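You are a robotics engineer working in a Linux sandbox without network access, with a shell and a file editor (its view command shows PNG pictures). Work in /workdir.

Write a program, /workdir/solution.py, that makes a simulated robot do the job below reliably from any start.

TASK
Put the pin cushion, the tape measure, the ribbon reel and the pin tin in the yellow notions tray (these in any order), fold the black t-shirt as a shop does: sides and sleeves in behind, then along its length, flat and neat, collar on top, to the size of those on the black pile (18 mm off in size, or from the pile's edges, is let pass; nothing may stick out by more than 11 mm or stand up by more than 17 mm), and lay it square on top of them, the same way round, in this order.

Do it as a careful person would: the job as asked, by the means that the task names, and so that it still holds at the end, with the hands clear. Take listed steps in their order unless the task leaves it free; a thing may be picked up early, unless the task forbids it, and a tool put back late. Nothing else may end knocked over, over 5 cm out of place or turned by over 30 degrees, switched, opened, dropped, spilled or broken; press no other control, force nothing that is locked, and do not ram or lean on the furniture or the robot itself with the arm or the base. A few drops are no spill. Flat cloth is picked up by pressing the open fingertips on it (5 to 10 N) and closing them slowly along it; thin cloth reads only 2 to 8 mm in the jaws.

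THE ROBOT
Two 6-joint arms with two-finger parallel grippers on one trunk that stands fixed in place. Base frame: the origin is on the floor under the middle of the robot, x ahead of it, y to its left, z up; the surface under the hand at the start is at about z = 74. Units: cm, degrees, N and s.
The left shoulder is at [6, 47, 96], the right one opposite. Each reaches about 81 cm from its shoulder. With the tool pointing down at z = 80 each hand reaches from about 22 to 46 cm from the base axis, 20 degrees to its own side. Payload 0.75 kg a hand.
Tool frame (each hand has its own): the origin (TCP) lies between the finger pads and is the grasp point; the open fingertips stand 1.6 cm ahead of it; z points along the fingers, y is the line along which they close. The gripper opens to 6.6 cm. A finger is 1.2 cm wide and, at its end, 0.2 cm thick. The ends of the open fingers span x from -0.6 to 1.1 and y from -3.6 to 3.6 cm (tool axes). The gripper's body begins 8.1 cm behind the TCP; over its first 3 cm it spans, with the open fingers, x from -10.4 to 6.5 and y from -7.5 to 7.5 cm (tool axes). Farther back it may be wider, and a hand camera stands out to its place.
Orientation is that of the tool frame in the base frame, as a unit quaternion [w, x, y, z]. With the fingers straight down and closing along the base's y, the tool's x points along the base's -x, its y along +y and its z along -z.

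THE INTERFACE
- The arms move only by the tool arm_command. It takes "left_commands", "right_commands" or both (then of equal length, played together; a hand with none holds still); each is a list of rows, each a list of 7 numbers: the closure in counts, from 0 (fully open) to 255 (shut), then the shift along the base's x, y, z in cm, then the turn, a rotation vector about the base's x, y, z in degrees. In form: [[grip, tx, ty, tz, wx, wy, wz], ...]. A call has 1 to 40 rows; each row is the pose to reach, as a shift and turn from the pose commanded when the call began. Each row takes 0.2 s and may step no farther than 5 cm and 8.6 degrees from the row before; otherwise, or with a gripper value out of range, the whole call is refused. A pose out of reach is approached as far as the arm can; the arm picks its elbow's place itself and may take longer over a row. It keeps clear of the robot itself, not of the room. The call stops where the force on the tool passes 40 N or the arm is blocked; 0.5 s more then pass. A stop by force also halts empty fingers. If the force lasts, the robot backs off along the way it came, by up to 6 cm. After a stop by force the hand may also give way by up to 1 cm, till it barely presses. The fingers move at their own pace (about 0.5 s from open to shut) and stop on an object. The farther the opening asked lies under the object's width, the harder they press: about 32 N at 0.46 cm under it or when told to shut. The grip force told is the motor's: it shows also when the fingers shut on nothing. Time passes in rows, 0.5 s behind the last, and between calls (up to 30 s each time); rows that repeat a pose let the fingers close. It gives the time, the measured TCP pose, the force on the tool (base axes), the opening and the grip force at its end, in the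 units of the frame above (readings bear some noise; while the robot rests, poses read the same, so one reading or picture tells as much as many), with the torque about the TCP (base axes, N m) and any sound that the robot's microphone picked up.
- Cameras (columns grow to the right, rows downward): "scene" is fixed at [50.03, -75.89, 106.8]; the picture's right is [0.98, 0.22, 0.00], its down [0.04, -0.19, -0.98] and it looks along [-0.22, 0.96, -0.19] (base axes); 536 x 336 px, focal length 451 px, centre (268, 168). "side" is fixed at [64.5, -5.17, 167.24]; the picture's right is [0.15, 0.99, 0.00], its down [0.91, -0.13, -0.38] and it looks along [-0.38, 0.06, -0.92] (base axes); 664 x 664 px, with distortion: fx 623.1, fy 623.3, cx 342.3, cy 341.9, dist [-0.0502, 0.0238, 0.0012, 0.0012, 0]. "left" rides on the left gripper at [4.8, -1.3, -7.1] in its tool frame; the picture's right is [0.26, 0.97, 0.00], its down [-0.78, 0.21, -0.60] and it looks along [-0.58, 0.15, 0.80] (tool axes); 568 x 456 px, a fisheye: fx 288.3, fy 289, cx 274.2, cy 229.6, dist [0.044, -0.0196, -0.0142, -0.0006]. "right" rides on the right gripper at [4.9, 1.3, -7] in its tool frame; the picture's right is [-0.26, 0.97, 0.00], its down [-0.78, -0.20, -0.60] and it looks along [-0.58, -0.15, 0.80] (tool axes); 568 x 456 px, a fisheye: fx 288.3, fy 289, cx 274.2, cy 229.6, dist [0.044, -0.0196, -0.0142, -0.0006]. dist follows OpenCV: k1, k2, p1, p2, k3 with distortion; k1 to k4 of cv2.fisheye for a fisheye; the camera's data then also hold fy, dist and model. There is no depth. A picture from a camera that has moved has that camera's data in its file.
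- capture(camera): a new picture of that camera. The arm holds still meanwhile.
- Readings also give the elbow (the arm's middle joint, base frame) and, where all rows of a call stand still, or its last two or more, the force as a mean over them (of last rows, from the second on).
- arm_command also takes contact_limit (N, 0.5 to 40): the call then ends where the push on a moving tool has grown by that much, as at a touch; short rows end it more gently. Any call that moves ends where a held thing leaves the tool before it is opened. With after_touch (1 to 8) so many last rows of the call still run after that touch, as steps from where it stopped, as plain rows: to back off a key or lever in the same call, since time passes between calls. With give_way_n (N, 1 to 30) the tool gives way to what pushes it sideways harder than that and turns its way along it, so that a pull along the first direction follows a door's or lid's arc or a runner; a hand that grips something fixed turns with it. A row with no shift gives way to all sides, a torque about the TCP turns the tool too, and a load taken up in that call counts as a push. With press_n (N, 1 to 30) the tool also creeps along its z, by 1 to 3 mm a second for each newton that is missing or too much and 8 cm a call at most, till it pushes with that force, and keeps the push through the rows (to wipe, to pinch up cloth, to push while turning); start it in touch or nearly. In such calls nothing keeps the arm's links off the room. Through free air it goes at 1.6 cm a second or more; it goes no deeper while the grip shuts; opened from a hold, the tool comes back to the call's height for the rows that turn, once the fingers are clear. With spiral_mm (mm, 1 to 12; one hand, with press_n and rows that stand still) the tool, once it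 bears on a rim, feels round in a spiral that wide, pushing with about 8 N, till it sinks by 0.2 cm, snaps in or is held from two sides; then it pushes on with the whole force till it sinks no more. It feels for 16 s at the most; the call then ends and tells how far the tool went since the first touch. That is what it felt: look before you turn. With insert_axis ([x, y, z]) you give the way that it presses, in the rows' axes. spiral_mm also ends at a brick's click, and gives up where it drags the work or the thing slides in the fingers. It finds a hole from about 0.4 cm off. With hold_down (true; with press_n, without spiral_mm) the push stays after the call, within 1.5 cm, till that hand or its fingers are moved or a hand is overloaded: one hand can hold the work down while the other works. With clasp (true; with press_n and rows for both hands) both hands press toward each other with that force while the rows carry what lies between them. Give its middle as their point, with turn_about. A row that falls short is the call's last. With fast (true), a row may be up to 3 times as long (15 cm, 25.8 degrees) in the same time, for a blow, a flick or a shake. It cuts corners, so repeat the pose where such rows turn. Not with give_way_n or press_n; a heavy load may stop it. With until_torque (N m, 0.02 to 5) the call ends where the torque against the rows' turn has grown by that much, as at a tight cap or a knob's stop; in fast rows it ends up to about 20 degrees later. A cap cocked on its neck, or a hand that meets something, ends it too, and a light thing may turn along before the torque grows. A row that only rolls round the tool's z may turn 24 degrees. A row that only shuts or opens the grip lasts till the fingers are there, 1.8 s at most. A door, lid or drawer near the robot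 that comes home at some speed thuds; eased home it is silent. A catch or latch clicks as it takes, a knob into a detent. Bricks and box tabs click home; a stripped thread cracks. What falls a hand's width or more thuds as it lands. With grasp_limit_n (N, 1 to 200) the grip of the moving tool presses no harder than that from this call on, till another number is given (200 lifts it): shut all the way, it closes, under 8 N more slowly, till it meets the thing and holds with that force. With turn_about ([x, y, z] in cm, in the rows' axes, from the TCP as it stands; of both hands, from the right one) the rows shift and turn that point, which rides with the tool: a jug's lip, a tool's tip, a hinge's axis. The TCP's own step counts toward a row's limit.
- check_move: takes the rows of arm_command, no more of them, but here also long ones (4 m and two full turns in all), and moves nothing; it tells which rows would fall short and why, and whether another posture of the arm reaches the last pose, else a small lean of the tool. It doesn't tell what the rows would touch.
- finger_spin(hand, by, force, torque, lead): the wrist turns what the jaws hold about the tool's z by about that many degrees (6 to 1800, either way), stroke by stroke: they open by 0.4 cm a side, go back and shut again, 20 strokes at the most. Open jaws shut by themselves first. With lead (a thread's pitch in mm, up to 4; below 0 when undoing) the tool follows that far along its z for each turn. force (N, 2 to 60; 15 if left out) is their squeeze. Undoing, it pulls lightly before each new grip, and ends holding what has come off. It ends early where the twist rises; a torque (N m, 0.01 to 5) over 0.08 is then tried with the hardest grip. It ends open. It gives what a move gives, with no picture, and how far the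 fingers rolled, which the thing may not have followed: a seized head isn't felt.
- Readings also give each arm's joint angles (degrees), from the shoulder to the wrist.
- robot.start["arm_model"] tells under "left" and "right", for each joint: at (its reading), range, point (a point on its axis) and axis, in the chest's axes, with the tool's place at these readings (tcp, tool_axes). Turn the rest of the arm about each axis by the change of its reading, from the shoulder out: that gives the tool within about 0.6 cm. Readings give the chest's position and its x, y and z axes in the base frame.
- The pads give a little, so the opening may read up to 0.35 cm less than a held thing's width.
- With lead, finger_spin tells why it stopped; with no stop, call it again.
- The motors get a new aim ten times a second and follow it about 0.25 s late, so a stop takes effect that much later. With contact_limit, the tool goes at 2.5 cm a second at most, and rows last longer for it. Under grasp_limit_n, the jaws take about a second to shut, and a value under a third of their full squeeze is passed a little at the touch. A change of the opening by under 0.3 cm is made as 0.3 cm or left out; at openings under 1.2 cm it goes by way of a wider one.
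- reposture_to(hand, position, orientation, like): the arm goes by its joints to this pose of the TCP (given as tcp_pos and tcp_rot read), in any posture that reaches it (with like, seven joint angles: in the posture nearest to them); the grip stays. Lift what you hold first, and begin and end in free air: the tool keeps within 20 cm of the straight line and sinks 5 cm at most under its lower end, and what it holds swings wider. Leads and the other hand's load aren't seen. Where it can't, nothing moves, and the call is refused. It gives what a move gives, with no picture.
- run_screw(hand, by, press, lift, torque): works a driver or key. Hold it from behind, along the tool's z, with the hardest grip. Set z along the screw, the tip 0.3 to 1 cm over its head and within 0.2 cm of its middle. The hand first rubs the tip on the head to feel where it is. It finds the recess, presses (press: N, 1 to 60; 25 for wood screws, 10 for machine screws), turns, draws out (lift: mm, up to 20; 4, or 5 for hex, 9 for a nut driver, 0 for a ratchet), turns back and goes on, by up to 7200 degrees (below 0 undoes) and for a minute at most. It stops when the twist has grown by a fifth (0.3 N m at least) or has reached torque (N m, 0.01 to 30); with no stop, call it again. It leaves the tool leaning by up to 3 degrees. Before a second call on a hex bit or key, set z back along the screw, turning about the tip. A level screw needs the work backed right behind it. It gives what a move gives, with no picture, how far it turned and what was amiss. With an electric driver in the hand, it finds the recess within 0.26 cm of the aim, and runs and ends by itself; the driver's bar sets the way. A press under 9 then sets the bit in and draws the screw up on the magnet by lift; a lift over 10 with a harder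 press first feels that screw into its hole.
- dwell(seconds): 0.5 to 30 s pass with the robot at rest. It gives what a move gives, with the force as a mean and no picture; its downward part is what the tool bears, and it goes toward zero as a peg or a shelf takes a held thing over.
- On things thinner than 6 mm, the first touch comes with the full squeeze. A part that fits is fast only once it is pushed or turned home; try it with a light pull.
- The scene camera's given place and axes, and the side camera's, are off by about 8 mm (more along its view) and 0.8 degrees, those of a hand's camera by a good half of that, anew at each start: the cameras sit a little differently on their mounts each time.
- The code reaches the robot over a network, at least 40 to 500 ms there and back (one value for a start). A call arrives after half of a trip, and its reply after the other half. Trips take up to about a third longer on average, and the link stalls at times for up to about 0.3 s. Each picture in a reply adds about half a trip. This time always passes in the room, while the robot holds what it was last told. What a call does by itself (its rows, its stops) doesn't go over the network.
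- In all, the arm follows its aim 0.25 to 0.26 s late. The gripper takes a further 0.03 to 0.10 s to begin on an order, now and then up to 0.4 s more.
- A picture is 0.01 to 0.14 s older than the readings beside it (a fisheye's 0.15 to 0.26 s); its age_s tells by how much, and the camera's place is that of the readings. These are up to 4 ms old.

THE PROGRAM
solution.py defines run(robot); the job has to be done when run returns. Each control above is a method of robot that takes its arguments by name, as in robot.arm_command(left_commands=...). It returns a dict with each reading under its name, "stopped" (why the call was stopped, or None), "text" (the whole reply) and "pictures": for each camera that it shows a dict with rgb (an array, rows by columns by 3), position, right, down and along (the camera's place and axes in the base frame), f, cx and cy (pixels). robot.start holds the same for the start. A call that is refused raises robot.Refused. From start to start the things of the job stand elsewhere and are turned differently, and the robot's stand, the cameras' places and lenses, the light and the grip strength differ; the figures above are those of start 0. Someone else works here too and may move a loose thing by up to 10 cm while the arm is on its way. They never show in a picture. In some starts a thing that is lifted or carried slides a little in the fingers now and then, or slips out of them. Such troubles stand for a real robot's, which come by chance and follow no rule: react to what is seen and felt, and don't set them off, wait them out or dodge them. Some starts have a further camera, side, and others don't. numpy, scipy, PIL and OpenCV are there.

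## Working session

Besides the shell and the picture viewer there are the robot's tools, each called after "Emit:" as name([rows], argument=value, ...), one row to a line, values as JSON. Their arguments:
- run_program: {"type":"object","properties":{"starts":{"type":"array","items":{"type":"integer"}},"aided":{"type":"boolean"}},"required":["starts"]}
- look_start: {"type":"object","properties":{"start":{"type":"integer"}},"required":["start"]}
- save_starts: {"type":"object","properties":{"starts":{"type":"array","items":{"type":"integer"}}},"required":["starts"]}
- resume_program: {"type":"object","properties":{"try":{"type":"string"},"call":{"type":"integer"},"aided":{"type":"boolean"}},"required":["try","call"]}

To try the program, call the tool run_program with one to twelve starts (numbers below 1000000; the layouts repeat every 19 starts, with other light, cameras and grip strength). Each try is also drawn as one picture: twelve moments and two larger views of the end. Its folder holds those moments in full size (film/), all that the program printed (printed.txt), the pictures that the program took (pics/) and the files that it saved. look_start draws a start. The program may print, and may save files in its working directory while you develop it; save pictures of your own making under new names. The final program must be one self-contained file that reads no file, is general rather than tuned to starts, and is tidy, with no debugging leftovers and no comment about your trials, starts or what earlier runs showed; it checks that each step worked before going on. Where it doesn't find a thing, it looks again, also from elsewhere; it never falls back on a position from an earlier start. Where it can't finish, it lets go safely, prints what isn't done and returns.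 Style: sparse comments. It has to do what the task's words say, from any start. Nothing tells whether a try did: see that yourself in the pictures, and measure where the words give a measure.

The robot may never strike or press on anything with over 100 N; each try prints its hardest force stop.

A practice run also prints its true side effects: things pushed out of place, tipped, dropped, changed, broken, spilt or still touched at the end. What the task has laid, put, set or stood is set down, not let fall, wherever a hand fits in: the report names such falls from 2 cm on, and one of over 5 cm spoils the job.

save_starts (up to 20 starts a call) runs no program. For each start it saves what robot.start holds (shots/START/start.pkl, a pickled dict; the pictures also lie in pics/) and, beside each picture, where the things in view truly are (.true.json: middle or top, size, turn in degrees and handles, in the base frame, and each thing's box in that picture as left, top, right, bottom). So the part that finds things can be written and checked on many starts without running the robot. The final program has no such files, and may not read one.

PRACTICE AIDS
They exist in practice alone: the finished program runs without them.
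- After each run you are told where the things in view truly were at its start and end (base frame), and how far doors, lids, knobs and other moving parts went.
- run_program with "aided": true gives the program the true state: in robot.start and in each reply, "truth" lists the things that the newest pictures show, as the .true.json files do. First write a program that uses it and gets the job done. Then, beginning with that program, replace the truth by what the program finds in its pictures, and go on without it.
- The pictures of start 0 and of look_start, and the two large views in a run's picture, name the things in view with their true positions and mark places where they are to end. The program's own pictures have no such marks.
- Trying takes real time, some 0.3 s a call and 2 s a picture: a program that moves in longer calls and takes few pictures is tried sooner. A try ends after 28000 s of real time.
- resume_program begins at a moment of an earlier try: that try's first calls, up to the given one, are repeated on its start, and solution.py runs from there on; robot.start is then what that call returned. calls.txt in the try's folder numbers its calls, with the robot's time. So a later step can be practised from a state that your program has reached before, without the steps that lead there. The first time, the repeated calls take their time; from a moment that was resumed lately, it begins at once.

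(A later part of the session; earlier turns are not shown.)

```bash
cd /workdir; cat dev/d_cloth.py
```

```text
# ---------------------------------------------------------------- handling cloth

GATHER = 5.6


def level_tool(hand, xy, yaw):
    """The orientation nearest to tool(yaw), either way round, that reaches xy with both fingertips level."""
    outward = radial(hand, xy)
    turn = wrap(yaw - outward, 180)
    for share in (1, 0.8, 0.6, 0.4, 0.2, 0):
        for tilt in range(0, 46 if share == 0 else 40, 3):
            rot = tool(outward + share * turn, tilt)
            if Posture(hand, at(xy, TABLE), rot).lack(1.5) == 0:
                return rot
    return tool(outward, 45)


def yaw_of(rot):
    return heading(rot.apply([-1.0, 0, 1.0]))


def pressing(hand, xy, rot):
    """The height to ask for so that the fingertips bear on the table: the arm is stiffer near its shoulder."""
    return TABLE - 0.2 + 0.9 * abs(rot.apply([1.0, 0, 0])[2]) + np.clip(0.015 * (55 - distance(hand, xy)), 0, 0.35)


class Slip(Trouble):
    """The cloth got away or does not lie as it should; it can be taken up anew."""


class Frame:
    """A place and a heading on the table; points in it are given as (ahead, left)."""

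    def __init__(self, origin, yaw):
        self.origin, self.yaw = np.array(origin[:2], float), yaw

    def place(self, ahead, left):
        return self.origin + turned([ahead, left], self.yaw)

    def local(self, points):
        return turned(points - self.origin, -self.yaw)


class Cloth:
    """Sees the shirt on the table, pinches it up and lets it go."""

    def __init__(self, arms, eyes, notions, pictures, near, left_end):
        self.arms, self.eyes, self.notions, self.near = arms, eyes, notions, near
        self.takes = self.lays = self.misses = 0
        self.chart = Chart(near + 0.3, near + 58, -55, min(left_end - 1, 48), 0.3)
        chart = Chart(near + 1, near + 58, -88, 25, 0.4)
        share, count = votes(pictures, chart, TABLE + 1, lambda colour: ~pale(colour) & ~yellow(colour))
        solid = ndimage.binary_fill_holes((share > 0.85) & (count > 1))
        blobs = sorted(chart.blobs(chart.grown(chart.grown(solid, -4), 4), 120)[:2], key=lambda b: chart.y[b].mean())
        if len(blobs) < 2:
            raise Trouble("the shirt and the pile could not be told apart")
        middle, yaw, length, width = chart.box(blobs[0])
        self.pile = Pile(arms, eyes, near, (*middle, wrap(yaw, 90)))

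    def without_pile(self, picture, chart):
        scale = (picture.place[2] - TABLE) / (picture.place[2] - TABLE - self.pile.height)
        corners = np.vstack([self.pile.corners(), picture.place[:2] + scale * (self.pile.corners() - picture.place[:2])])
        cells = cv2.convexHull(np.round((corners - chart.origin)[:, ::-1] / chart.cell).astype(np.int32))
        return ~chart.grown(cv2.fillConvexPoly(np.zeros(chart.x.shape, np.uint8), cells, 1), 1.2)

    def silhouette(self, pictures):
        """Sets the shirt's mask on the chart, and the mask of its print; False if it is not in the pictures."""
        chart = self.chart
        black, bright = np.zeros((2, *chart.x.shape), bool)
        for p in pictures:
            colour, seen = p.top(chart, TABLE + 0.3)
            seen &= self.without_pile(p, chart)
            black |= seen & dark(colour)
            bright |= seen & ~dark(colour)
        blobs = chart.blobs(chart.grown(chart.grown(black & ~bright, -0.4), 0.4), 40)
        if blobs:
            self.mask, self.pictures, self.seen = blobs[0], pictures, black | bright
            self.print = chart.grown(chart.grown(self.mask & bright, -0.6), 0.6)
        return bool(blobs)

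    def survey(self):
        """Looks at the shirt with both hands, from elsewhere if it does not show."""
        x = np.clip(self.near + 7, 33, 39)
        for y, yaw in ((14, -15), (34, 5)):
            if self.silhouette(self.eyes.look({h: ((x, y * s, 112), tool(yaw * s)) for h, s in SIDE.items()})):
                return
        raise Trouble("the shirt is not to be seen")

    def extreme(self, direction):
        edge = outline(self.chart, self.mask)
        return edge[np.argmax(edge @ direction)]

    def corner(self, tip, depth=1.6):
        """The place to pinch a tip of the silhouette, and the heading into the cloth there."""
        around = self.mask & (np.linalg.norm(self.chart.xy - tip, axis=-1) < 4)
        inward = unit(self.chart.xy[around].mean(0) - tip)
        return tip + depth * inward, heading(inward)

    def covered(self, frame, ahead, left):
        """The share of an oblong, given by its ranges in a frame, that the silhouette covers."""
        points = np.stack(np.meshgrid(np.arange(*ahead, 0.5), np.arange(*left, 0.5)), -1)
        return float(self.chart.sample(self.mask, frame.origin + turned(points, frame.yaw)).mean())

    def holds(self, hand):
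        return self.arms.grip[hand] == SHUT and self.arms.width(hand) > EMPTY

    def grasp(self, down, shut, on_table=True, force=4.5):
        """Plays the way down, makes sure of the press, and plays the closing; True if all these hands then hold cloth."""
        arms = self.arms
        sunk = arms.bear_on(down, force + min(self.misses, 3))
        higher = {h: (arms.force(h)[2] - 7) / arms.stiffness(h) - sunk[h] for h in down}
        shut = {h: [(p - sunk[h] * UP, r, g) for p, r, g in shut[h]] for h in shut}
        if arms.reply["stopped"] or not arms.move(shut, rest=1, grasp_limit_n=200):
            if arms.reply["stopped"]:
                self.let_go(shut, JAWS)
                return False
            arms.move({h: [(None, None, SHUT)] for h in shut}, rest=2)
        held = list(filter(self.holds, shut))
        for h in held * on_table:
            log("TOUCH", h, distance(h, arms.aim[h][0]), sunk[h], arms.level[h] + higher[h])
            arms.note_touch(h, higher[h])
        self.misses = 0 if len(held) == len(shut) else self.misses + 1
        return not self.misses

    def gather(self, grasps, base=0.0):
        """grasps: {hand: (xy, rot)}. Presses the open fingertips on the cloth, base above the table, and shuts them."""
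        down, shut = {}, {}
        for h, (xy, rot) in grasps.items():
            z = pressing(h, xy, rot) + base
            down[h] = [(at(xy, z + dz), rot, counts(GATHER)) for dz in (8, 2.2, 0.8, 0)]
            shut[h] = [(at(xy, z + 0.3 * s), None, counts(GATHER * (1 - s))) for s in (0.2, 0.4, 0.6, 0.8, 1)]
        return self.grasp(down, shut, not base)

    def pinch(self, grasps):
        """grasps: {hand: (xy, yaw)}. Gathers the cloth there, closing across that heading as far as the reach allows."""
        return self.gather({h: (xy, level_tool(h, xy, yaw)) for h, (xy, yaw) in grasps.items()})

    def take_tips(self, tips, depths=(1.6, 3, 4.5)):
        """tips: {hand: a tip of the silhouette}. Pinches them, farther in after a miss."""
        for depth in depths:
            if self.pinch({h: self.corner(tip, depth) for h, tip in tips.items() if not self.holds(h)}):
                return True
        self.let_go(tips)
        return False

    def pegs(self, grasps, depth=1.8, margin=0.8):
        """grasps: {hand: (place on the outline, heading into the cloth, rot)}. Pinches the edge from outside, deeper after a miss."""
        for more in (0.0, 1.0, 2.0):
            down, shut, opening = {}, {}, depth + margin + more
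            for h, (edge, into, rot) in grasps.items():
                if not self.holds(h):
                    closing = rot.apply([0, 1.0, 0])
                    closing *= np.sign(closing[:2] @ along(into))
                    onward, inside = at(unit(closing[:2]), 0), at(along(into), 0)
                    outer = at(edge, pressing(h, edge, rot) - 0.1 * more) - margin * onward
                    outer += (1.3 + more) * (inside - (inside @ onward) * onward)
                    down[h] = [(outer + opening / 2 * closing + dz * UP, rot, counts(opening)) for dz in (4 if more else 7, 2.2, 0.8, 0)]
                    shut[h] = [(outer + 0.75 * s * opening * onward + (1 - s) * opening / 2 * closing, None, counts(opening * (1 - s)))
                               for s in (0.25, 0.5, 0.75, 1)]
            if self.grasp(down, shut):
                return True
        self.let_go(grasps)
        return False

    def bear(self, paths, hands=HANDS, **options):
        """A move with cloth in these hands."""
        if not self.arms.move(paths, **options) or not all(map(self.holds, hands)):
            raise Slip("the shirt slipped from the fingers")

    def let_go(self, hands, opening=4.0, lift=7.0):
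        self.arms.move({h: [(None, None, counts(opening)), (self.arms.aim[h][0] + lift * UP, None, None)] for h in hands})

    def lay_down(self, hands, onward, far=3.5):
        """Opens the fingers and strokes the pinched edge flat in a heading."""
        stroke = at(far * along(onward), 0)
        self.arms.move({h: [(None, None, counts(2.4))] + [(self.arms.aim[h][0] + share * stroke + dz * UP, None, None)
                                                           for share, dz in ((0.7, 0), (1, 2), (1, 7))] for h in hands}, step=2.5)

    def shove(self, start, goal, ahead, half, thickness=0.3):
        """Slides the shirt from one frame to another, under a light press of both hands side by side."""
        z = TABLE + thickness
        sunk = self.arms.bear_on({h: [(at(start.place(ahead, half * s), z + dz), tool(-45 * s, 35), counts(2.0)) for dz in (6, 1.3, 0)]
                                  for h, s in SIDE.items()}, 3.3)
        self.arms.move({h: [(at(goal.place(ahead, half * s), z + dz), None, None) for dz in (-sunk[h], 1.5, 6)]
                        for h, s in SIDE.items()}, step=1.8)
```

```bash
cd /workdir; cat dev/d_spread.py
```

```text
# ---------------------------------------------------------------- spreading the shirt out

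LENGTH, HALF = 48.5, 17.2
SHAPE = np.array([[-1.3, 0], [-1, 3], [0, 5.2], [-5.5, 17.5], [-9, 24.5], [-18.5, 21.5], [-19.5, HALF], [-LENGTH, HALF]])


class Spreader(Cloth):
    """Works the shirt from any heap to lying flat, face down, with its hem toward the robot."""

    def trail(self, hand):
        """Lets the shirt hang from one hand, then draws it out over the table, so that its lowest point trails last."""
        s, free, arms = SIDE[hand], other(hand), self.arms
        x = max(self.near + 15, 38)
        top = np.array([x, s * (47 - np.sqrt(70 ** 2 - (x - 6) ** 2)), 132])
        end = np.array([x - 8, top[1] + 57 * s, 91])
        self.bear({hand: [(arms.aim[hand][0] + 8 * UP, None, None), (top, tool(radial(hand, top), 60), None), STILL, STILL,
                          (end, tool(radial(hand, end), 15), None)],
                   free: [(arms.aim[free][0] + 8 * UP, None, OPEN), ((x - 10, -38 * s, 104), tool(), None), STILL, STILL,
                          ((x - 5, -5 * s, 104), tool(), None)]}, [hand], rest=2)
        return unit(top[:2] - end[:2])

    def take_lowest(self, hand, way):
        watch = self.arms.aim[hand]
        for depth in (1.5, 2.5, 4):
            if self.silhouette([self.eyes.picture(hand)]):
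                log("LOWEST", hand, self.extreme(way))
                side_shot(self.arms)
                if self.pinch({hand: self.corner(self.extreme(way), depth)}):
                    return
                self.let_go([hand])
                self.arms.go(hand, *watch, OPEN, rest=2)
            else:
                self.arms.go(hand, watch[0] - at(3 * depth * way, -4), rest=2)
        raise Slip("the shirt's lowest point could not be pinched")

    def chain(self, hand):
        """From one hold, the hands take the lowest point in turn, till they have two corners far apart."""
        for _ in range(3):
            self.take_lowest(other(hand), self.trail(hand))
            span, hand = norm(self.arms.tip("left") - self.arms.tip("right")) + 2, other(hand)
            log("SPAN", span)
            if span > 47:
                break
        self.stretch(span, 28, 35)
        self.lays = 0

    def side_by_side(self, span, yaws, toward, points, shift=0.0, **options):
        """Moves both hands, span apart, through points (x, z, tilt)."""
        self.bear({h: [((x, s * span / 2 + shift, z), tool(yaws[h], tilt, -toward * s), None) for x, z, tilt in points]
                   for h, s in SIDE.items()}, **options)

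    def raise_both(self, z):
        self.bear({h: [(at(self.arms.aim[h][0], z), None, None)] for h in HANDS})

    def stretch(self, span, end, drop, shift=0.0):
        """Hangs the shirt between the hands and lays it down toward the robot, but not past the table's edge."""
        far, stop = min(end + drop + 3, 75 - 0.45 * abs(shift)), max(end, self.near + 3.5)
        short = (stop - end) / (far - end)
        self.raise_both(92)
        self.side_by_side(span, {"left": -50, "right": 50}, 50,
                          [(48, TABLE + drop + 8, 40), (far, TABLE + drop + 4, 50),
                           (stop, TABLE + 2 + short * (drop + 2), 10 + 40 * short), (stop, TABLE + 2, 10)], shift)
        self.let_go(HANDS)

    def span(self, grasped):
        """How far apart the hands can hold what they have just taken from the table."""
        if not grasped:
            raise Slip("a corner of the shirt could not be pinched")
        return norm(self.arms.aim["left"][0] - self.arms.aim["right"][0]) + 0.6

    def neighbours(self):
        """If the shirt lies folded along a diagonal: two corners next to each other, and the hand that gets the far one."""
        tips = {h: self.extreme([-0.4, s]) for h, s in SIDE.items()}
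        fold = Frame((tips["left"] + tips["right"]) / 2, heading(tips["left"] - tips["right"]) - 90)
        far = self.extreme(along(fold.yaw))
        ahead, left = fold.local(far)
        log("diagonal?", tips, ahead, left)
        hand = "left" if left > 0 else "right"
        if norm(tips["left"] - tips["right"]) > 46 and 19 < ahead < 39 and abs(left) < 22 and distance(hand, far) < 73:
            return {**tips, hand: far}, hand

    def lay_by_neighbours(self, tips, hand):
        """Two sleeves leave the hem far off; the nearer pair of a sleeve and a hem corner leaves it at that hand's side."""
        span = self.span(self.take_tips(tips))
        if span > 41:
            self.stretch(span, 27, 38)
        else:
            self.stretch(span, max(self.near + 3.5, 31.5), 36, -8 * SIDE[hand])

    def hem(self):
        """Frame in the middle of the hem, heading out of the shirt, and half its length, if the hem lies open."""
        found = []
        for out in range(0, 360, 15):
            left, right = self.extreme(along(out + 45)), self.extreme(along(out - 45))
            edge, half = Frame((left + right) / 2, heading(left - right) - 90), norm(left - right) / 2
            if -3 < half - HALF < 1.8 and max(left[0], right[0]) > self.near + 1.5:
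                missing = 1 - self.covered(edge, (-15, -1.5), (2 - half, half - 2))
                beside = sum(self.covered(edge, (-12, -1.5), side) for side in ((half + 2.5, half + 6), (-half - 6, -half - 2.5)))
                beyond = self.covered(edge, (1.5, 4), (-half, half))
                if missing < 0.06 and beside < 0.1 and beyond < 0.1:
                    found.append((abs(half - HALF) + 10 * (missing + beside + beyond), edge, half))
        log("hem?", [(f[0], f[1].origin, f[1].yaw, f[2]) for f in found[:1] + found[-1:]])
        return min(found, key=lambda f: f[0])[1:] if found else None

    def use_hem(self, edge, half):
        """Lays the shirt by its hem if both corners can be had; else brings them nearer, or takes one of them."""
        ends = [(edge.place(0, s * half), edge.yaw - 135 * s) for s in (1, -1)]
        corners = min((dict(zip(HANDS, pair)) for pair in (ends, ends[::-1])),
                      key=lambda pair: sum(distance(h, pair[h][0]) ** 2 for h in HANDS))
        reach = {h: distance(h, corners[h][0]) for h in HANDS}
        if all(reach[h] < 68.5 and corners[h][0][0] > max(self.near + 1, 24.5, 0.6 * reach[h] - 11) for h in HANDS):
            self.lay_by_hem(corners)
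        elif abs(wrap(edge.yaw)) < 40:
            self.shove(edge, Frame((min(edge.origin[0] - 2, 59), 0), 0), -9, 11)
        else:
            hand = max(HANDS, key=lambda h: corners[h][0][0])
            self.lays += 9 * (not self.take_tips({hand: corners[hand][0]}))

    def lay_by_hem(self, corners):
        """Hangs the shirt from the corners of its hem and draws it down toward the robot in one sweep."""
        line = heading(corners["left"][0] - corners["right"][0])
        rots = {h: level_tool(h, corners[h][0], line) for h in HANDS}
        span = self.span(self.pegs({h: (*corners[h], rots[h]) for h in HANDS}))
        yaws = {h: np.copysign(90, wrap(yaw_of(rots[h]) + 90 - line)) for h in HANDS}
        self.raise_both(88)
        self.side_by_side(span, yaws, 22, [(48, 125, 60)])
        self.side_by_side(span, yaws, 22, [(71, 124, 80), (69, 116, 72), (50, 97, 45), (30, 77, 10), (24.5, 75.3, 0)], step=4.6, turn=8)
        self.lay_down(HANDS, 180, 1.5)

    def fit_shape(self):
        """Frame between the collar's tips of a shirt that lies flat, collar away; None if it does not."""
        sheet = Chart(-75, 25, -45, 45, 0.3)
        polygon = (np.vstack([SHAPE, SHAPE[::-1] * [1, -1]]) - sheet.origin)[:, ::-1] / sheet.cell
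        inside = cv2.fillPoly(np.zeros(sheet.x.shape, np.uint8), [np.round(polygon).astype(np.int32)], 1)
        depth = sheet.cell * (ndimage.distance_transform_edt(inside) - ndimage.distance_transform_edt(1 - inside))
        edge = outline(self.chart, self.mask)
        edge = edge[(edge[:, 0] > self.near + 1.5) & (self.chart.sample(self.chart.grown(self.seen, -1.0), edge) > 0.5)]
        if self.chart.area(self.mask) < 900:
            return None

        def misses(pose):
            return sheet.sample(depth, Frame(pose, pose[2]).local(edge))

        start = [edge[:, 0].max(), self.chart.y[self.mask].mean(), 0]
        pose = least_squares(misses, start, loss="cauchy", x_scale=[1, 1, 2], max_nfev=40).x
        frame = Frame(pose, pose[2])
        body = np.abs(frame.local(edge)[:, 1]) < HALF + 2
        log("flat?", pose, np.percentile(np.abs(misses(pose)[body]), [50, 90, 100]), self.chart.area(self.print))
        if np.percentile(np.abs(misses(pose)[body]), 90) < 2 and abs(frame.yaw) < 20:
            return frame

    def take_any(self):
        """Pinches a tip within reach: the one farthest from the shirt's middle, and the next time the one farthest ahead."""
        middle = self.chart.xy[self.mask].mean(0)
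        hand = "right" if middle[1] < 3 else "left"
        self.arms.rest(other(hand))
        self.silhouette(self.pictures + [self.eyes.look_at(hand, middle, 38, -10 * SIDE[hand])])
        edge = outline(self.chart, self.mask)
        score = edge[:, 0] if self.takes % 2 else np.linalg.norm(edge - middle, axis=1)
        score = score - 5 * np.maximum(np.linalg.norm(edge - SHOULDER[hand][:2], axis=1) - 68, 0)
        score -= 5 * np.maximum(max(self.near, 25) + 2 - edge[:, 0], 0)
        score -= 5 * np.maximum(7 - off_square(edge, *self.notions.tray, TRAY_HALF), 0)
        self.takes += 1
        self.take_tips({hand: edge[score.argmax()]}, (1.5, 4, 7))

    def advance(self):
        """One step toward the flat lay, chosen by how the shirt lies; returns its frame once it is flat and face down."""
        for hand in HANDS:
            if self.holds(hand):
                return self.chain(hand)
        self.survey()
        side_shot(self.arms)
        frame = self.fit_shape()
        if frame and self.chart.area(self.print) < 10:
            return frame
        self.lays += 1
        if frame:
            # Face up: with the hands on each other's sides of the shirt, the next lay comes out face down.
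            self.pinch({"right": (frame.place(max(self.near + 4, 31) - frame.origin[0], 11), 70)})
        elif self.lays < 7 and (hem := self.hem()):
            self.use_hem(*hem)
        elif self.lays < 3 and (pair := self.neighbours()):
            self.lay_by_neighbours(*pair)
        else:
            self.take_any()
```

```bash
cd /workdir; cat dev/e_fold.py
```

```text
# ---------------------------------------------------------------- folding

FOLDED, STRIP = np.array([23.3, 20.6]), 19.8
PATIENCE = 800.0


def inward(hand, yaw, tilt=24):
    """Closing along the heading yaw and leaning off the other hand, so that the two fit side by side."""
    return tool(yaw - 90 * SIDE[hand], tilt)


class Folder(Spreader):

    def pat(self, pats, z=TABLE):
        """pats: {hand: [(xy, rot)]}. Presses the open fingertips down there to set the creases."""
        paths = {h: [] for h in pats}
        for h in pats:
            for xy, rot in pats[h]:
                lean = 0.9 * norm(leaning(h, at(xy, z), rot).apply([0, 0, 1.0])[:2])
                paths[h] += [(at(xy, z + lean + dz), rot, counts(5.0)) for dz in (5.5, 1.5, -0.3, -0.3, 5.5)]
        self.arms.move(paths)

    def outline_frame(self, size):
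        """Frame in the middle of the oblong silhouette, with its length and its width."""
        chart = self.chart
        core = chart.grown(chart.grown(self.mask, -2), 2)
        middle, angle, *_ = chart.box(core)
        pose, size = fit_rectangle(outline(chart, self.mask)[None], (*middle, angle), np.array(size), 3.0)
        frame = Frame(pose, pose[2])
        ahead = frame.local(chart.xy[self.mask])[:, 0]
        return Frame(frame.place((ahead.max() + ahead.min()) / 2, 0), pose[2]), np.ptp(ahead) + chart.cell, size[1] + chart.cell

    def end_of(self, frame, left, sign):
        """How far ahead (sign 1) or back (sign -1) the silhouette reaches on a line along the frame."""
        points = frame.local(self.chart.xy[self.mask])
        return sign * (np.max(sign * points[np.abs(points[:, 1] - left) < 0.7, 0], initial=-99) + self.chart.cell / 2)

    def side_of(self, frame, ahead, sign):
        """How far to the left (sign 1) or the right (sign -1) the silhouette reaches, for each step along the frame."""
        points = frame.local(self.chart.xy[self.mask])
        return np.array([np.max(sign * points[np.abs(points[:, 0] - a) < 0.5, 1], initial=0) for a in ahead]) + self.chart.cell / 2

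    def flip(self, hand, tip, frame, across, ahead=None, closing=None):
        """Pegs a tip of the silhouette and lays it over in a low arc, as a mirror at across / 2 from the frame's axis would."""
        arms, s = self.arms, SIDE[hand]
        into = self.corner(tip)[1]
        rot = level_tool(hand, tip, (into if closing is None else closing) + 90)
        if not self.pegs({hand: (tip, into, rot)}, 2.0):
            return
        start, yaw = arms.aim[hand][0][:2], yaw_of(rot)
        here = frame.local(start)
        goal = frame.place(here[0] if ahead is None else ahead, s * min(across - s * here[1], s * here[1] - 2))
        turn, lean = np.clip(wrap(2 * (frame.yaw - yaw)), -90, 90), 0 if ahead is None else 15
        low = 1.3 + np.clip(2 * (distance(hand, goal) - 70.5), 0, 4)
        arc = [(at(start + a * (goal - start), TABLE + 0.27 * norm(goal - start) * (1 - abs(2 * a - 1) ** 1.6) + low * min(1, 4 * a)),
                tool(yaw + a * turn, lean * a, frame.yaw + 90 * s), None) for a in np.linspace(0, 1, 9)[1:]]
        self.bear({hand: arc}, [hand], step=3)
        self.let_go([hand], 2.5)

    def fold_sleeves(self, frame):
        """Returns the frame between the collar's tips, with both sleeves laid over the back."""
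        goal = Frame((np.clip(64.5, self.near + 35, self.near + 40.5), 0), 0)
        for _ in range(3):
            if norm(frame.origin - goal.origin) > 2:
                step = Frame((max(goal.origin[0], frame.origin[0] - 7), 0), 0)
                self.shove(frame, step, max(self.near + 4, 32) - step.origin[0], 12)
                self.survey()
                frame = self.fit_shape() or step
        for h, s in SIDE.items():
            for _ in range(3):
                self.flip(h, self.extreme(turned([0.25, s], frame.yaw)), frame, STRIP + 0.1)
                self.survey()
                side = self.side_of(frame, np.arange(-4, -19, -1), s)
                log("SIDES", side[::2].round(1))
                if side.max() < STRIP / 2 + 1.7:
                    break
            else:
                raise Slip("a sleeve would not stay folded in")
        return frame

    def fold_sides(self, frame):
        """Slides the hem onto the table and lays its corners over."""
        goal = Frame((max(self.near + 2.5, 28) + LENGTH, 0), 0)
        for _ in range(3):
            self.shove(frame, goal, 63.5 - goal.origin[0], 8, 0.7)
            self.survey()
            frame = Frame(goal.place(self.end_of(goal, 0, 1) + 1.3, 0), 0)
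            log("AHEAD", frame.origin - goal.origin)
            if frame.origin[0] > goal.origin[0] - 4:
                break
        back = self.end_of(goal, 0, -1)
        levels = np.r_[back + np.arange(43, 24, -2), back + 5]
        left, right = self.side_of(goal, levels, 1), self.side_of(goal, levels, -1)
        slope, middle = np.polyfit(levels - back, (left - right) / 2, 1, w=np.r_[np.ones(10), 2.0 * (left[-1] + right[-1] > 28)])
        frame = Frame(goal.place(back, middle), np.degrees(np.arctan(slope)))
        log("HEM", frame.origin, frame.yaw, left[-1], right[-1])
        for h, s in SIDE.items():
            for _ in range(3):
                tip = self.extreme(turned([-0.4, s], frame.yaw))
                log("CORNER", h, frame.local(tip))
                if s * frame.local(tip)[1] > STRIP / 2 + 1.5:
                    self.flip(h, tip, frame, STRIP - 1.1, 0.9, frame.yaw - 75 * s)
                    self.survey()

    def fold_lengthwise(self):
        frame, length, width = self.outline_frame((46, STRIP))
        sides = np.array([self.side_of(frame, np.arange(19, -22, -2), s) for s in (1, -1)])
        lefts = {h: s * (width / 2 - 2.2) for h, s in SIDE.items()}
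        hem = {h: self.end_of(frame, lefts[h], -1) for h in HANDS}
        log("STRIP", frame.origin, frame.yaw, length, width, hem, sides[:, ::2].round(1))
        side_shot(self.arms)
        if length < LENGTH - 4 or abs(width - STRIP) > 2 or np.abs(sides - width / 2).max() > 2:
            raise Slip("the sides are not folded in straight")
        if not self.pegs({h: (frame.place(hem[h], lefts[h]), frame.yaw, inward(h, frame.yaw)) for h in HANDS}, 2.0):
            raise Slip("the hem could not be pinched")
        line = Frame(frame.place((24 - frame.origin[0]) / along(frame.yaw)[0], 0), frame.yaw)
        top = length / 2 - np.mean(list(hem.values())) - 10.5
        self.carry(lefts, [(line, 2.5, 5), (line, -1, 20), (line, 0.3 * top, 20), (line, top - 12, 14)], rest=2)
        line, top = self.collar_end(line, top)
        self.carry(lefts, [(line, top - 7.2, 9), (line, top - 2.4, 4), (line, top - 0.3, 1.8)], step=2)
        self.lay_down(HANDS, line.yaw)

    def carry(self, lefts, points, step=3.0, **options):
        """Moves both hands side by side through points (frame, ahead, height over the table)."""
        self.bear({h: [(at(f.place(ahead, lefts[h]), TABLE + z), inward(h, f.yaw), None) for f, ahead, z in points]
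                   for h in HANDS}, step=step, **options)

    def collar_end(self, line, top):
        """Looks past the held hem: the line through the middle of the shoulders, and how far along it the collar ends."""
        chart = Chart(top - 6, top + 6, -15, 15, 0.2)
        window = Chart(0, 1, 0, 1, 0.2)
        window.xy, window.x = line.origin + turned(chart.xy, line.yaw), chart.x
        black = np.ones(chart.x.shape, bool)
        for h in HANDS:
            colour, seen = self.eyes.picture(h).top(window, TABLE + 0.5)
            black &= dark(colour) | ~seen
        points = chart.xy[chart.blobs(chart.grown(chart.grown(black, -0.2), 0.2), 1)[0]]
        end = points[:, 0].max()
        band = points[np.abs(points[:, 0] - end + 3.8) < 0.6, 1]
        log("COLLAR end", top, end, band.min(), band.max(), line.place(end, (band.min() + band.max()) / 2))
        if abs(end - top) > 5 or not 17 < np.ptp(band) < 24:
            return line, top
        return Frame(line.place(0, (band.min() + band.max()) / 2), line.yaw), end

    def bundle(self):
        """Frame, length and width of the folded shirt on the table."""
        self.survey()
        frame, length, width = self.outline_frame((24, FOLDED[1]))
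        widest = np.abs(frame.local(self.chart.xy[self.mask])[:, 1]).max()
        log("BUNDLE", frame.origin, frame.yaw, length, width, widest)
        side_shot(self.arms)
        if not 21 < length < 28 or abs(width - FOLDED[1]) > 2.2 or widest > width / 2 + 2:
            raise Slip("the shirt is not folded to size")
        return frame, length, width

    def twist(self, spot, by):
        """Turns the folded shirt under the left hand's open fingertips."""
        yaw = radial("left", spot) - by / 2
        self.arms.bear_on({"left": [(at(spot, TABLE + z), tool(yaw), OPEN) for z in (6, 2.5, 0.8)]}, 4.5)
        self.arms.move({"left": [(None, tool(yaw + a), None) for a in np.linspace(0, by, 5)[1:]]
                        + [(at(spot, TABLE + z), None, None) for z in (3, 8)]}, step=2.5, turn=6)

    def turn_round(self):
        """Sets the creases, twists the folded shirt half round under one hand, and slides it away to make room for the pile."""
        frame, length, width = self.bundle()
        self.pat({h: [(frame.place(a, s * (width / 2 - 1.3)), inward(h, frame.yaw)) for a in (length / 2 - 4.5, length / 2 - 13.5)]
                  for h, s in SIDE.items()})
        self.arms.rest("right")
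        spot = np.array([max(self.near + 12, 44), 7.0])
        rot = level_tool("left", frame.origin, radial("left", frame.origin))
        sunk = self.arms.bear_on({"left": [(at(frame.origin, TABLE + z), rot, OPEN) for z in (8, 3, 0.9)]}, 3.3)["left"]
        self.arms.move({"left": [(at(spot, TABLE + z), rot, None) for z in (0.8 - sunk, 3, 5)]}, step=2.5)
        turn = 180 - frame.yaw
        for _ in range(3):
            if abs(turn) > 20:
                self.twist(spot, 1.05 * turn)
                frame = self.bundle()[0]
                spot, turn = frame.origin, wrap(-frame.yaw - 45, 180) + 45
        goal = Frame((self.pile.station[0] + 28, 0), 0)
        for _ in range(3):
            if frame.origin[0] < goal.origin[0] - 4 or abs(frame.yaw) > 10:
                self.shove(frame, goal, 62 - goal.origin[0], 7.7, 0.9)
                frame, *size = self.bundle()
        self.pile.beside = frame.origin, frame.yaw, np.array(size) / 2
        self.arms.rest("left")

    def fold(self):
        """Folds the shirt, beginning anew where a step fails."""
        while self.arms.reply["time_s"] < PATIENCE:
            try:
                log("STEP")
                if frame := self.advance():
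                    log("FLAT")
                    self.fold_sides(self.fold_sleeves(frame))
                    self.fold_lengthwise()
                    return self.turn_round()
            except Slip as slip:
                log("SLIP", slip)
                if not any(map(self.holds, HANDS)):
                    self.arms.withdraw()
        raise Trouble("the shirt could not be folded neatly")


# ---------------------------------------------------------------- onto the pile

INSET, BITE = 4.8, 3.6


def edge_on(hand, yaw, pitch, dip):
    """Fingers pointing at the other hand and dipping, then turned over about the line between the hands."""
    return Rot.from_euler("yz", [pitch, yaw], degrees=True) * tool(0, 90 - dip, -90 * SIDE[hand])


class Stacker(Folder):

    def scoop(self, frame, ahead, press):
        """Slips a finger under each side of the folded shirt and shuts on it; returns the pitch that the reach demands.

        The jaws' opening tells whether they have all its layers; if not, they let go and None is returned.
        """
        down, shut, opening, dip = {}, {}, 6.4, 56
        sides = {h: self.side_of(frame, [ahead], s)[0] for h, s in SIDE.items()}
        lag = min(range(0, -31, -3), key=lambda pitch: sum(
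            Posture(h, at(frame.place(ahead, s * (sides[h] - BITE)), TABLE), edge_on(h, frame.yaw, pitch, dip)).lack()
            for h, s in SIDE.items()))
        for h, s in SIDE.items():
            rot = edge_on(h, frame.yaw, lag, dip)
            closing = rot.apply([0, -s, 0])

            def pose(inside, width, dz):
                xy = frame.place(ahead, s * (sides[h] - inside))
                return at(xy, pressing(h, xy, rot) + dz) + width / 2 * closing, rot, counts(width)

            down[h] = [pose(-1, opening, dz) for dz in (7, 2, 0.5, -press)]
            shut[h] = [pose(k * (BITE + 1) - 1, (1 - k) * opening, 0.8 * max(k - 0.35, 0) - press) for k in np.linspace(0, 1, 7)[1:]]
        if self.grasp(down, shut, False, 7.5) and min(map(self.arms.width, HANDS)) > 0.42:
            return lag
        log("TAKE missed", [self.arms.width(h) for h in HANDS])
        self.let_go(HANDS, opening)

    def take_bundle(self):
        """Takes the folded shirt by both sides of its open end."""
        for press in (0.2, 0, 0.5, 0.2):
            frame, length, width = self.bundle()
            lag = self.scoop(frame, INSET - length / 2, press)
            if lag is not None:
                grips = np.array([frame.local(self.arms.aim[h][0][:2]) for h in HANDS])
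                log("TAKE", lag, grips, [self.arms.width(h) for h in HANDS])
                return Frame(frame.place(*grips.mean(0)), frame.yaw), np.ptp(grips[:, 1]) / 2, lag, width
        raise Slip("the folded shirt could not be taken up")

    def turn_over(self, half, points, **options):
        """Moves both hands, twice half apart, through points (frame, ahead, height over the table, pitch, dip)."""
        self.bear({h: [(at(f.place(ahead, s * half), TABLE + z), edge_on(h, f.yaw, pitch, dip), None)
                       for f, ahead, z, pitch, dip in points] for h, s in SIDE.items()}, lean=False, **options)

    def lay_on_pile(self):
        """Hangs the folded shirt taut from its open end and lays it on the pile fold first, which turns it face up."""
        pile, arms = self.pile, self.arms
        frame, half, lag, width = self.take_bundle()
        goal, end = Frame(pile.top(), pile.top()[2]), FOLDED[0] / 2
        top, high = pile.height, pile.height + FOLDED[0] + 1.6 - INSET
        log("TOP", pile.top(), pile.mark)
        pile.beside = None
        try:
            self.turn_over(half, [(frame, -1.5, 5, lag + 8, 40)], step=3)
            self.turn_over(width / 2 - 0.2, [(frame, -3.5, 12, lag + 35, 18)], step=3, rest=2)
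            half = norm(arms.tip("left") - arms.tip("right")) / 2 + 0.1
            log("TAUT", width / 2 - 0.2, half)
            self.turn_over(half, [(frame, -4.5, 20, lag + 62, 3), (frame, -5, high + 3, 75, 0),
                                  (goal, -end - 0.4, high + 3, 80, 12)], step=3, rest=3)
            side_shot(arms, "scene")
            self.turn_over(half, [(goal, -end - 0.4, high, 85, 12), (goal, 2.1 - end, high - 2.5, 95, 10),
                                  (goal, end - INSET - 4.5, top + 5.5, 150 + lag, -12),
                                  (goal, end - INSET + 0.8, top + 1.5, 175 + lag, -25)], step=2)
        except Slip:
            arms.move({h: [(at(arms.aim[h][0], TABLE + 14), None, None)] for h in HANDS}, lean=False)
            raise
        finally:
            self.slip_out(goal.yaw)
        return goal

    def slip_out(self, yaw):
        """Opens the fingers, draws them out sideways and turns the hands back."""
        paths = {}
        for h, s in SIDE.items():
            tip, rot = self.arms.aim[h]
            up, back = rot.apply([0, 1.0, 0]), -rot.apply([0, 0, 1.0])
            up *= np.sign(up[2])
            paths[h] = [(tip + 1.3 * up + far * back, None, counts(2.6)) for far in (0, 5)] + [(tip + 8 * back + 8 * UP, None, None)]
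            paths[h] += [(None, tool(yaw, 45, yaw - 90 * s) * Rot.from_euler("z", s * roll, degrees=True), None) for roll in (-100, 0)]
        self.arms.move(paths, lean=False, step=2.5)

    def smooth(self, goal):
        """Pats the shirt on the pile flat, from its middle out to its sides."""
        z, last = TABLE + self.pile.height - 0.2, max(-9.7, self.near - 0.5 - goal.origin[0])
        flanks = {h: [(goal.place(a, 5.5 * s), tool(goal.yaw - 90 * s)) for a in (-5, 1)] for h, s in SIDE.items()}
        self.arms.rest("left")
        self.pat({"right": [(goal.place(a, 0), tool(goal.yaw)) for a in (6.5, 2, -2, -6, last)] + flanks["right"]}, z)
        self.arms.rest("right")
        self.pat({"left": flanks["left"]}, z)
        self.pat({h: [(goal.place(a, 8 * s), inward(h, goal.yaw)) for a in (-7.2, 4.8, -1.2)] for h, s in SIDE.items()}, z)
        self.arms.rest("left")

    def inspect(self, goal):
        """The size of the shirt's outline on the pile; it has to lie there square and face up."""
        edge, patch, raised = self.pile.sight()
        edge = raised(edge, self.pile.height + 1.1)
        pose, size = fit_rectangle(edge[None], (*goal.origin, goal.yaw), FOLDED, 3.0)
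        out = off_square(edge, pose[:2], pose[2], size / 2).max()
        log("ONPILE", goal.local(pose[:2]), pose[2] - goal.yaw, size, out, len(patch) and goal.local(raised(patch, self.pile.height + 2).mean(0)))
        side_shot(self.arms)
        side_shot(self.arms, "scene")
        collar_away = len(patch) and goal.local(raised(patch, self.pile.height + 2).mean(0))[0] < 0
        if not collar_away or np.abs(size - FOLDED).max() > 3 or out > 2.5 or norm(pose[:2] - goal.origin) > 2:
            raise Slip("the shirt does not lie neatly on the pile")
        return size

    def take_off(self):
        """Gets the shirt into the left hand, from on the pile or beside it, and holds it out of the pile's way."""
        arms, pile = self.arms, self.pile
        arms.withdraw()
        for _ in range(3):
            middle = pile.pose[:2]
            if not self.gather({"left": (middle, level_tool("left", middle, 0))}, pile.height):
                self.let_go(["left"])
                self.survey()
                edge = outline(self.chart, self.mask)
                crowded = 3 * np.maximum(6 - off_square(edge, middle, pile.pose[2], pile.size / 2), 0)
                tips = {h: edge[np.argmin(np.linalg.norm(edge - SHOULDER[h][:2], axis=1) + crowded)] for h in HANDS}
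                hand = "left" if distance("left", tips["left"]) < 67 else "right"
                arms.rest(other(hand))
                if self.pinch({hand: self.corner(tips[hand], 2.5)}) and hand == "right":
                    arms.move({hand: [(arms.aim[hand][0] + 35 * UP, None, None), (at(middle, TABLE + 35), None, None),
                                      (at(middle, TABLE + pile.height + 5), None, None)]})
            if self.holds("left"):
                arms.move({"left": [(at(arms.aim["left"][0], 128), None, None), ((42, 22, 130), tool(-30, 50), None)]})
                pile.beside = None
                return
            arms.withdraw()
        raise Trouble("the shirt could not be taken up anew")

    def stack(self):
        """Folds the shirt and lays it on the pile; if it does not land well, it is taken off and folded anew."""
        pile = self.pile
        while True:
            self.fold()
            pile.fetch()
            try:
                goal = self.lay_on_pile()
                self.smooth(goal)
                return pile.topped(self.inspect(goal))
            except Slip as slip:
                log("SLIP", slip)
                if self.arms.reply["time_s"] > PATIENCE:
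                    pile.topped(FOLDED)
                    raise
            self.take_off()
            pile.measure()
            pile.slide(pile.home, np.array([4, 4, 16]))
```

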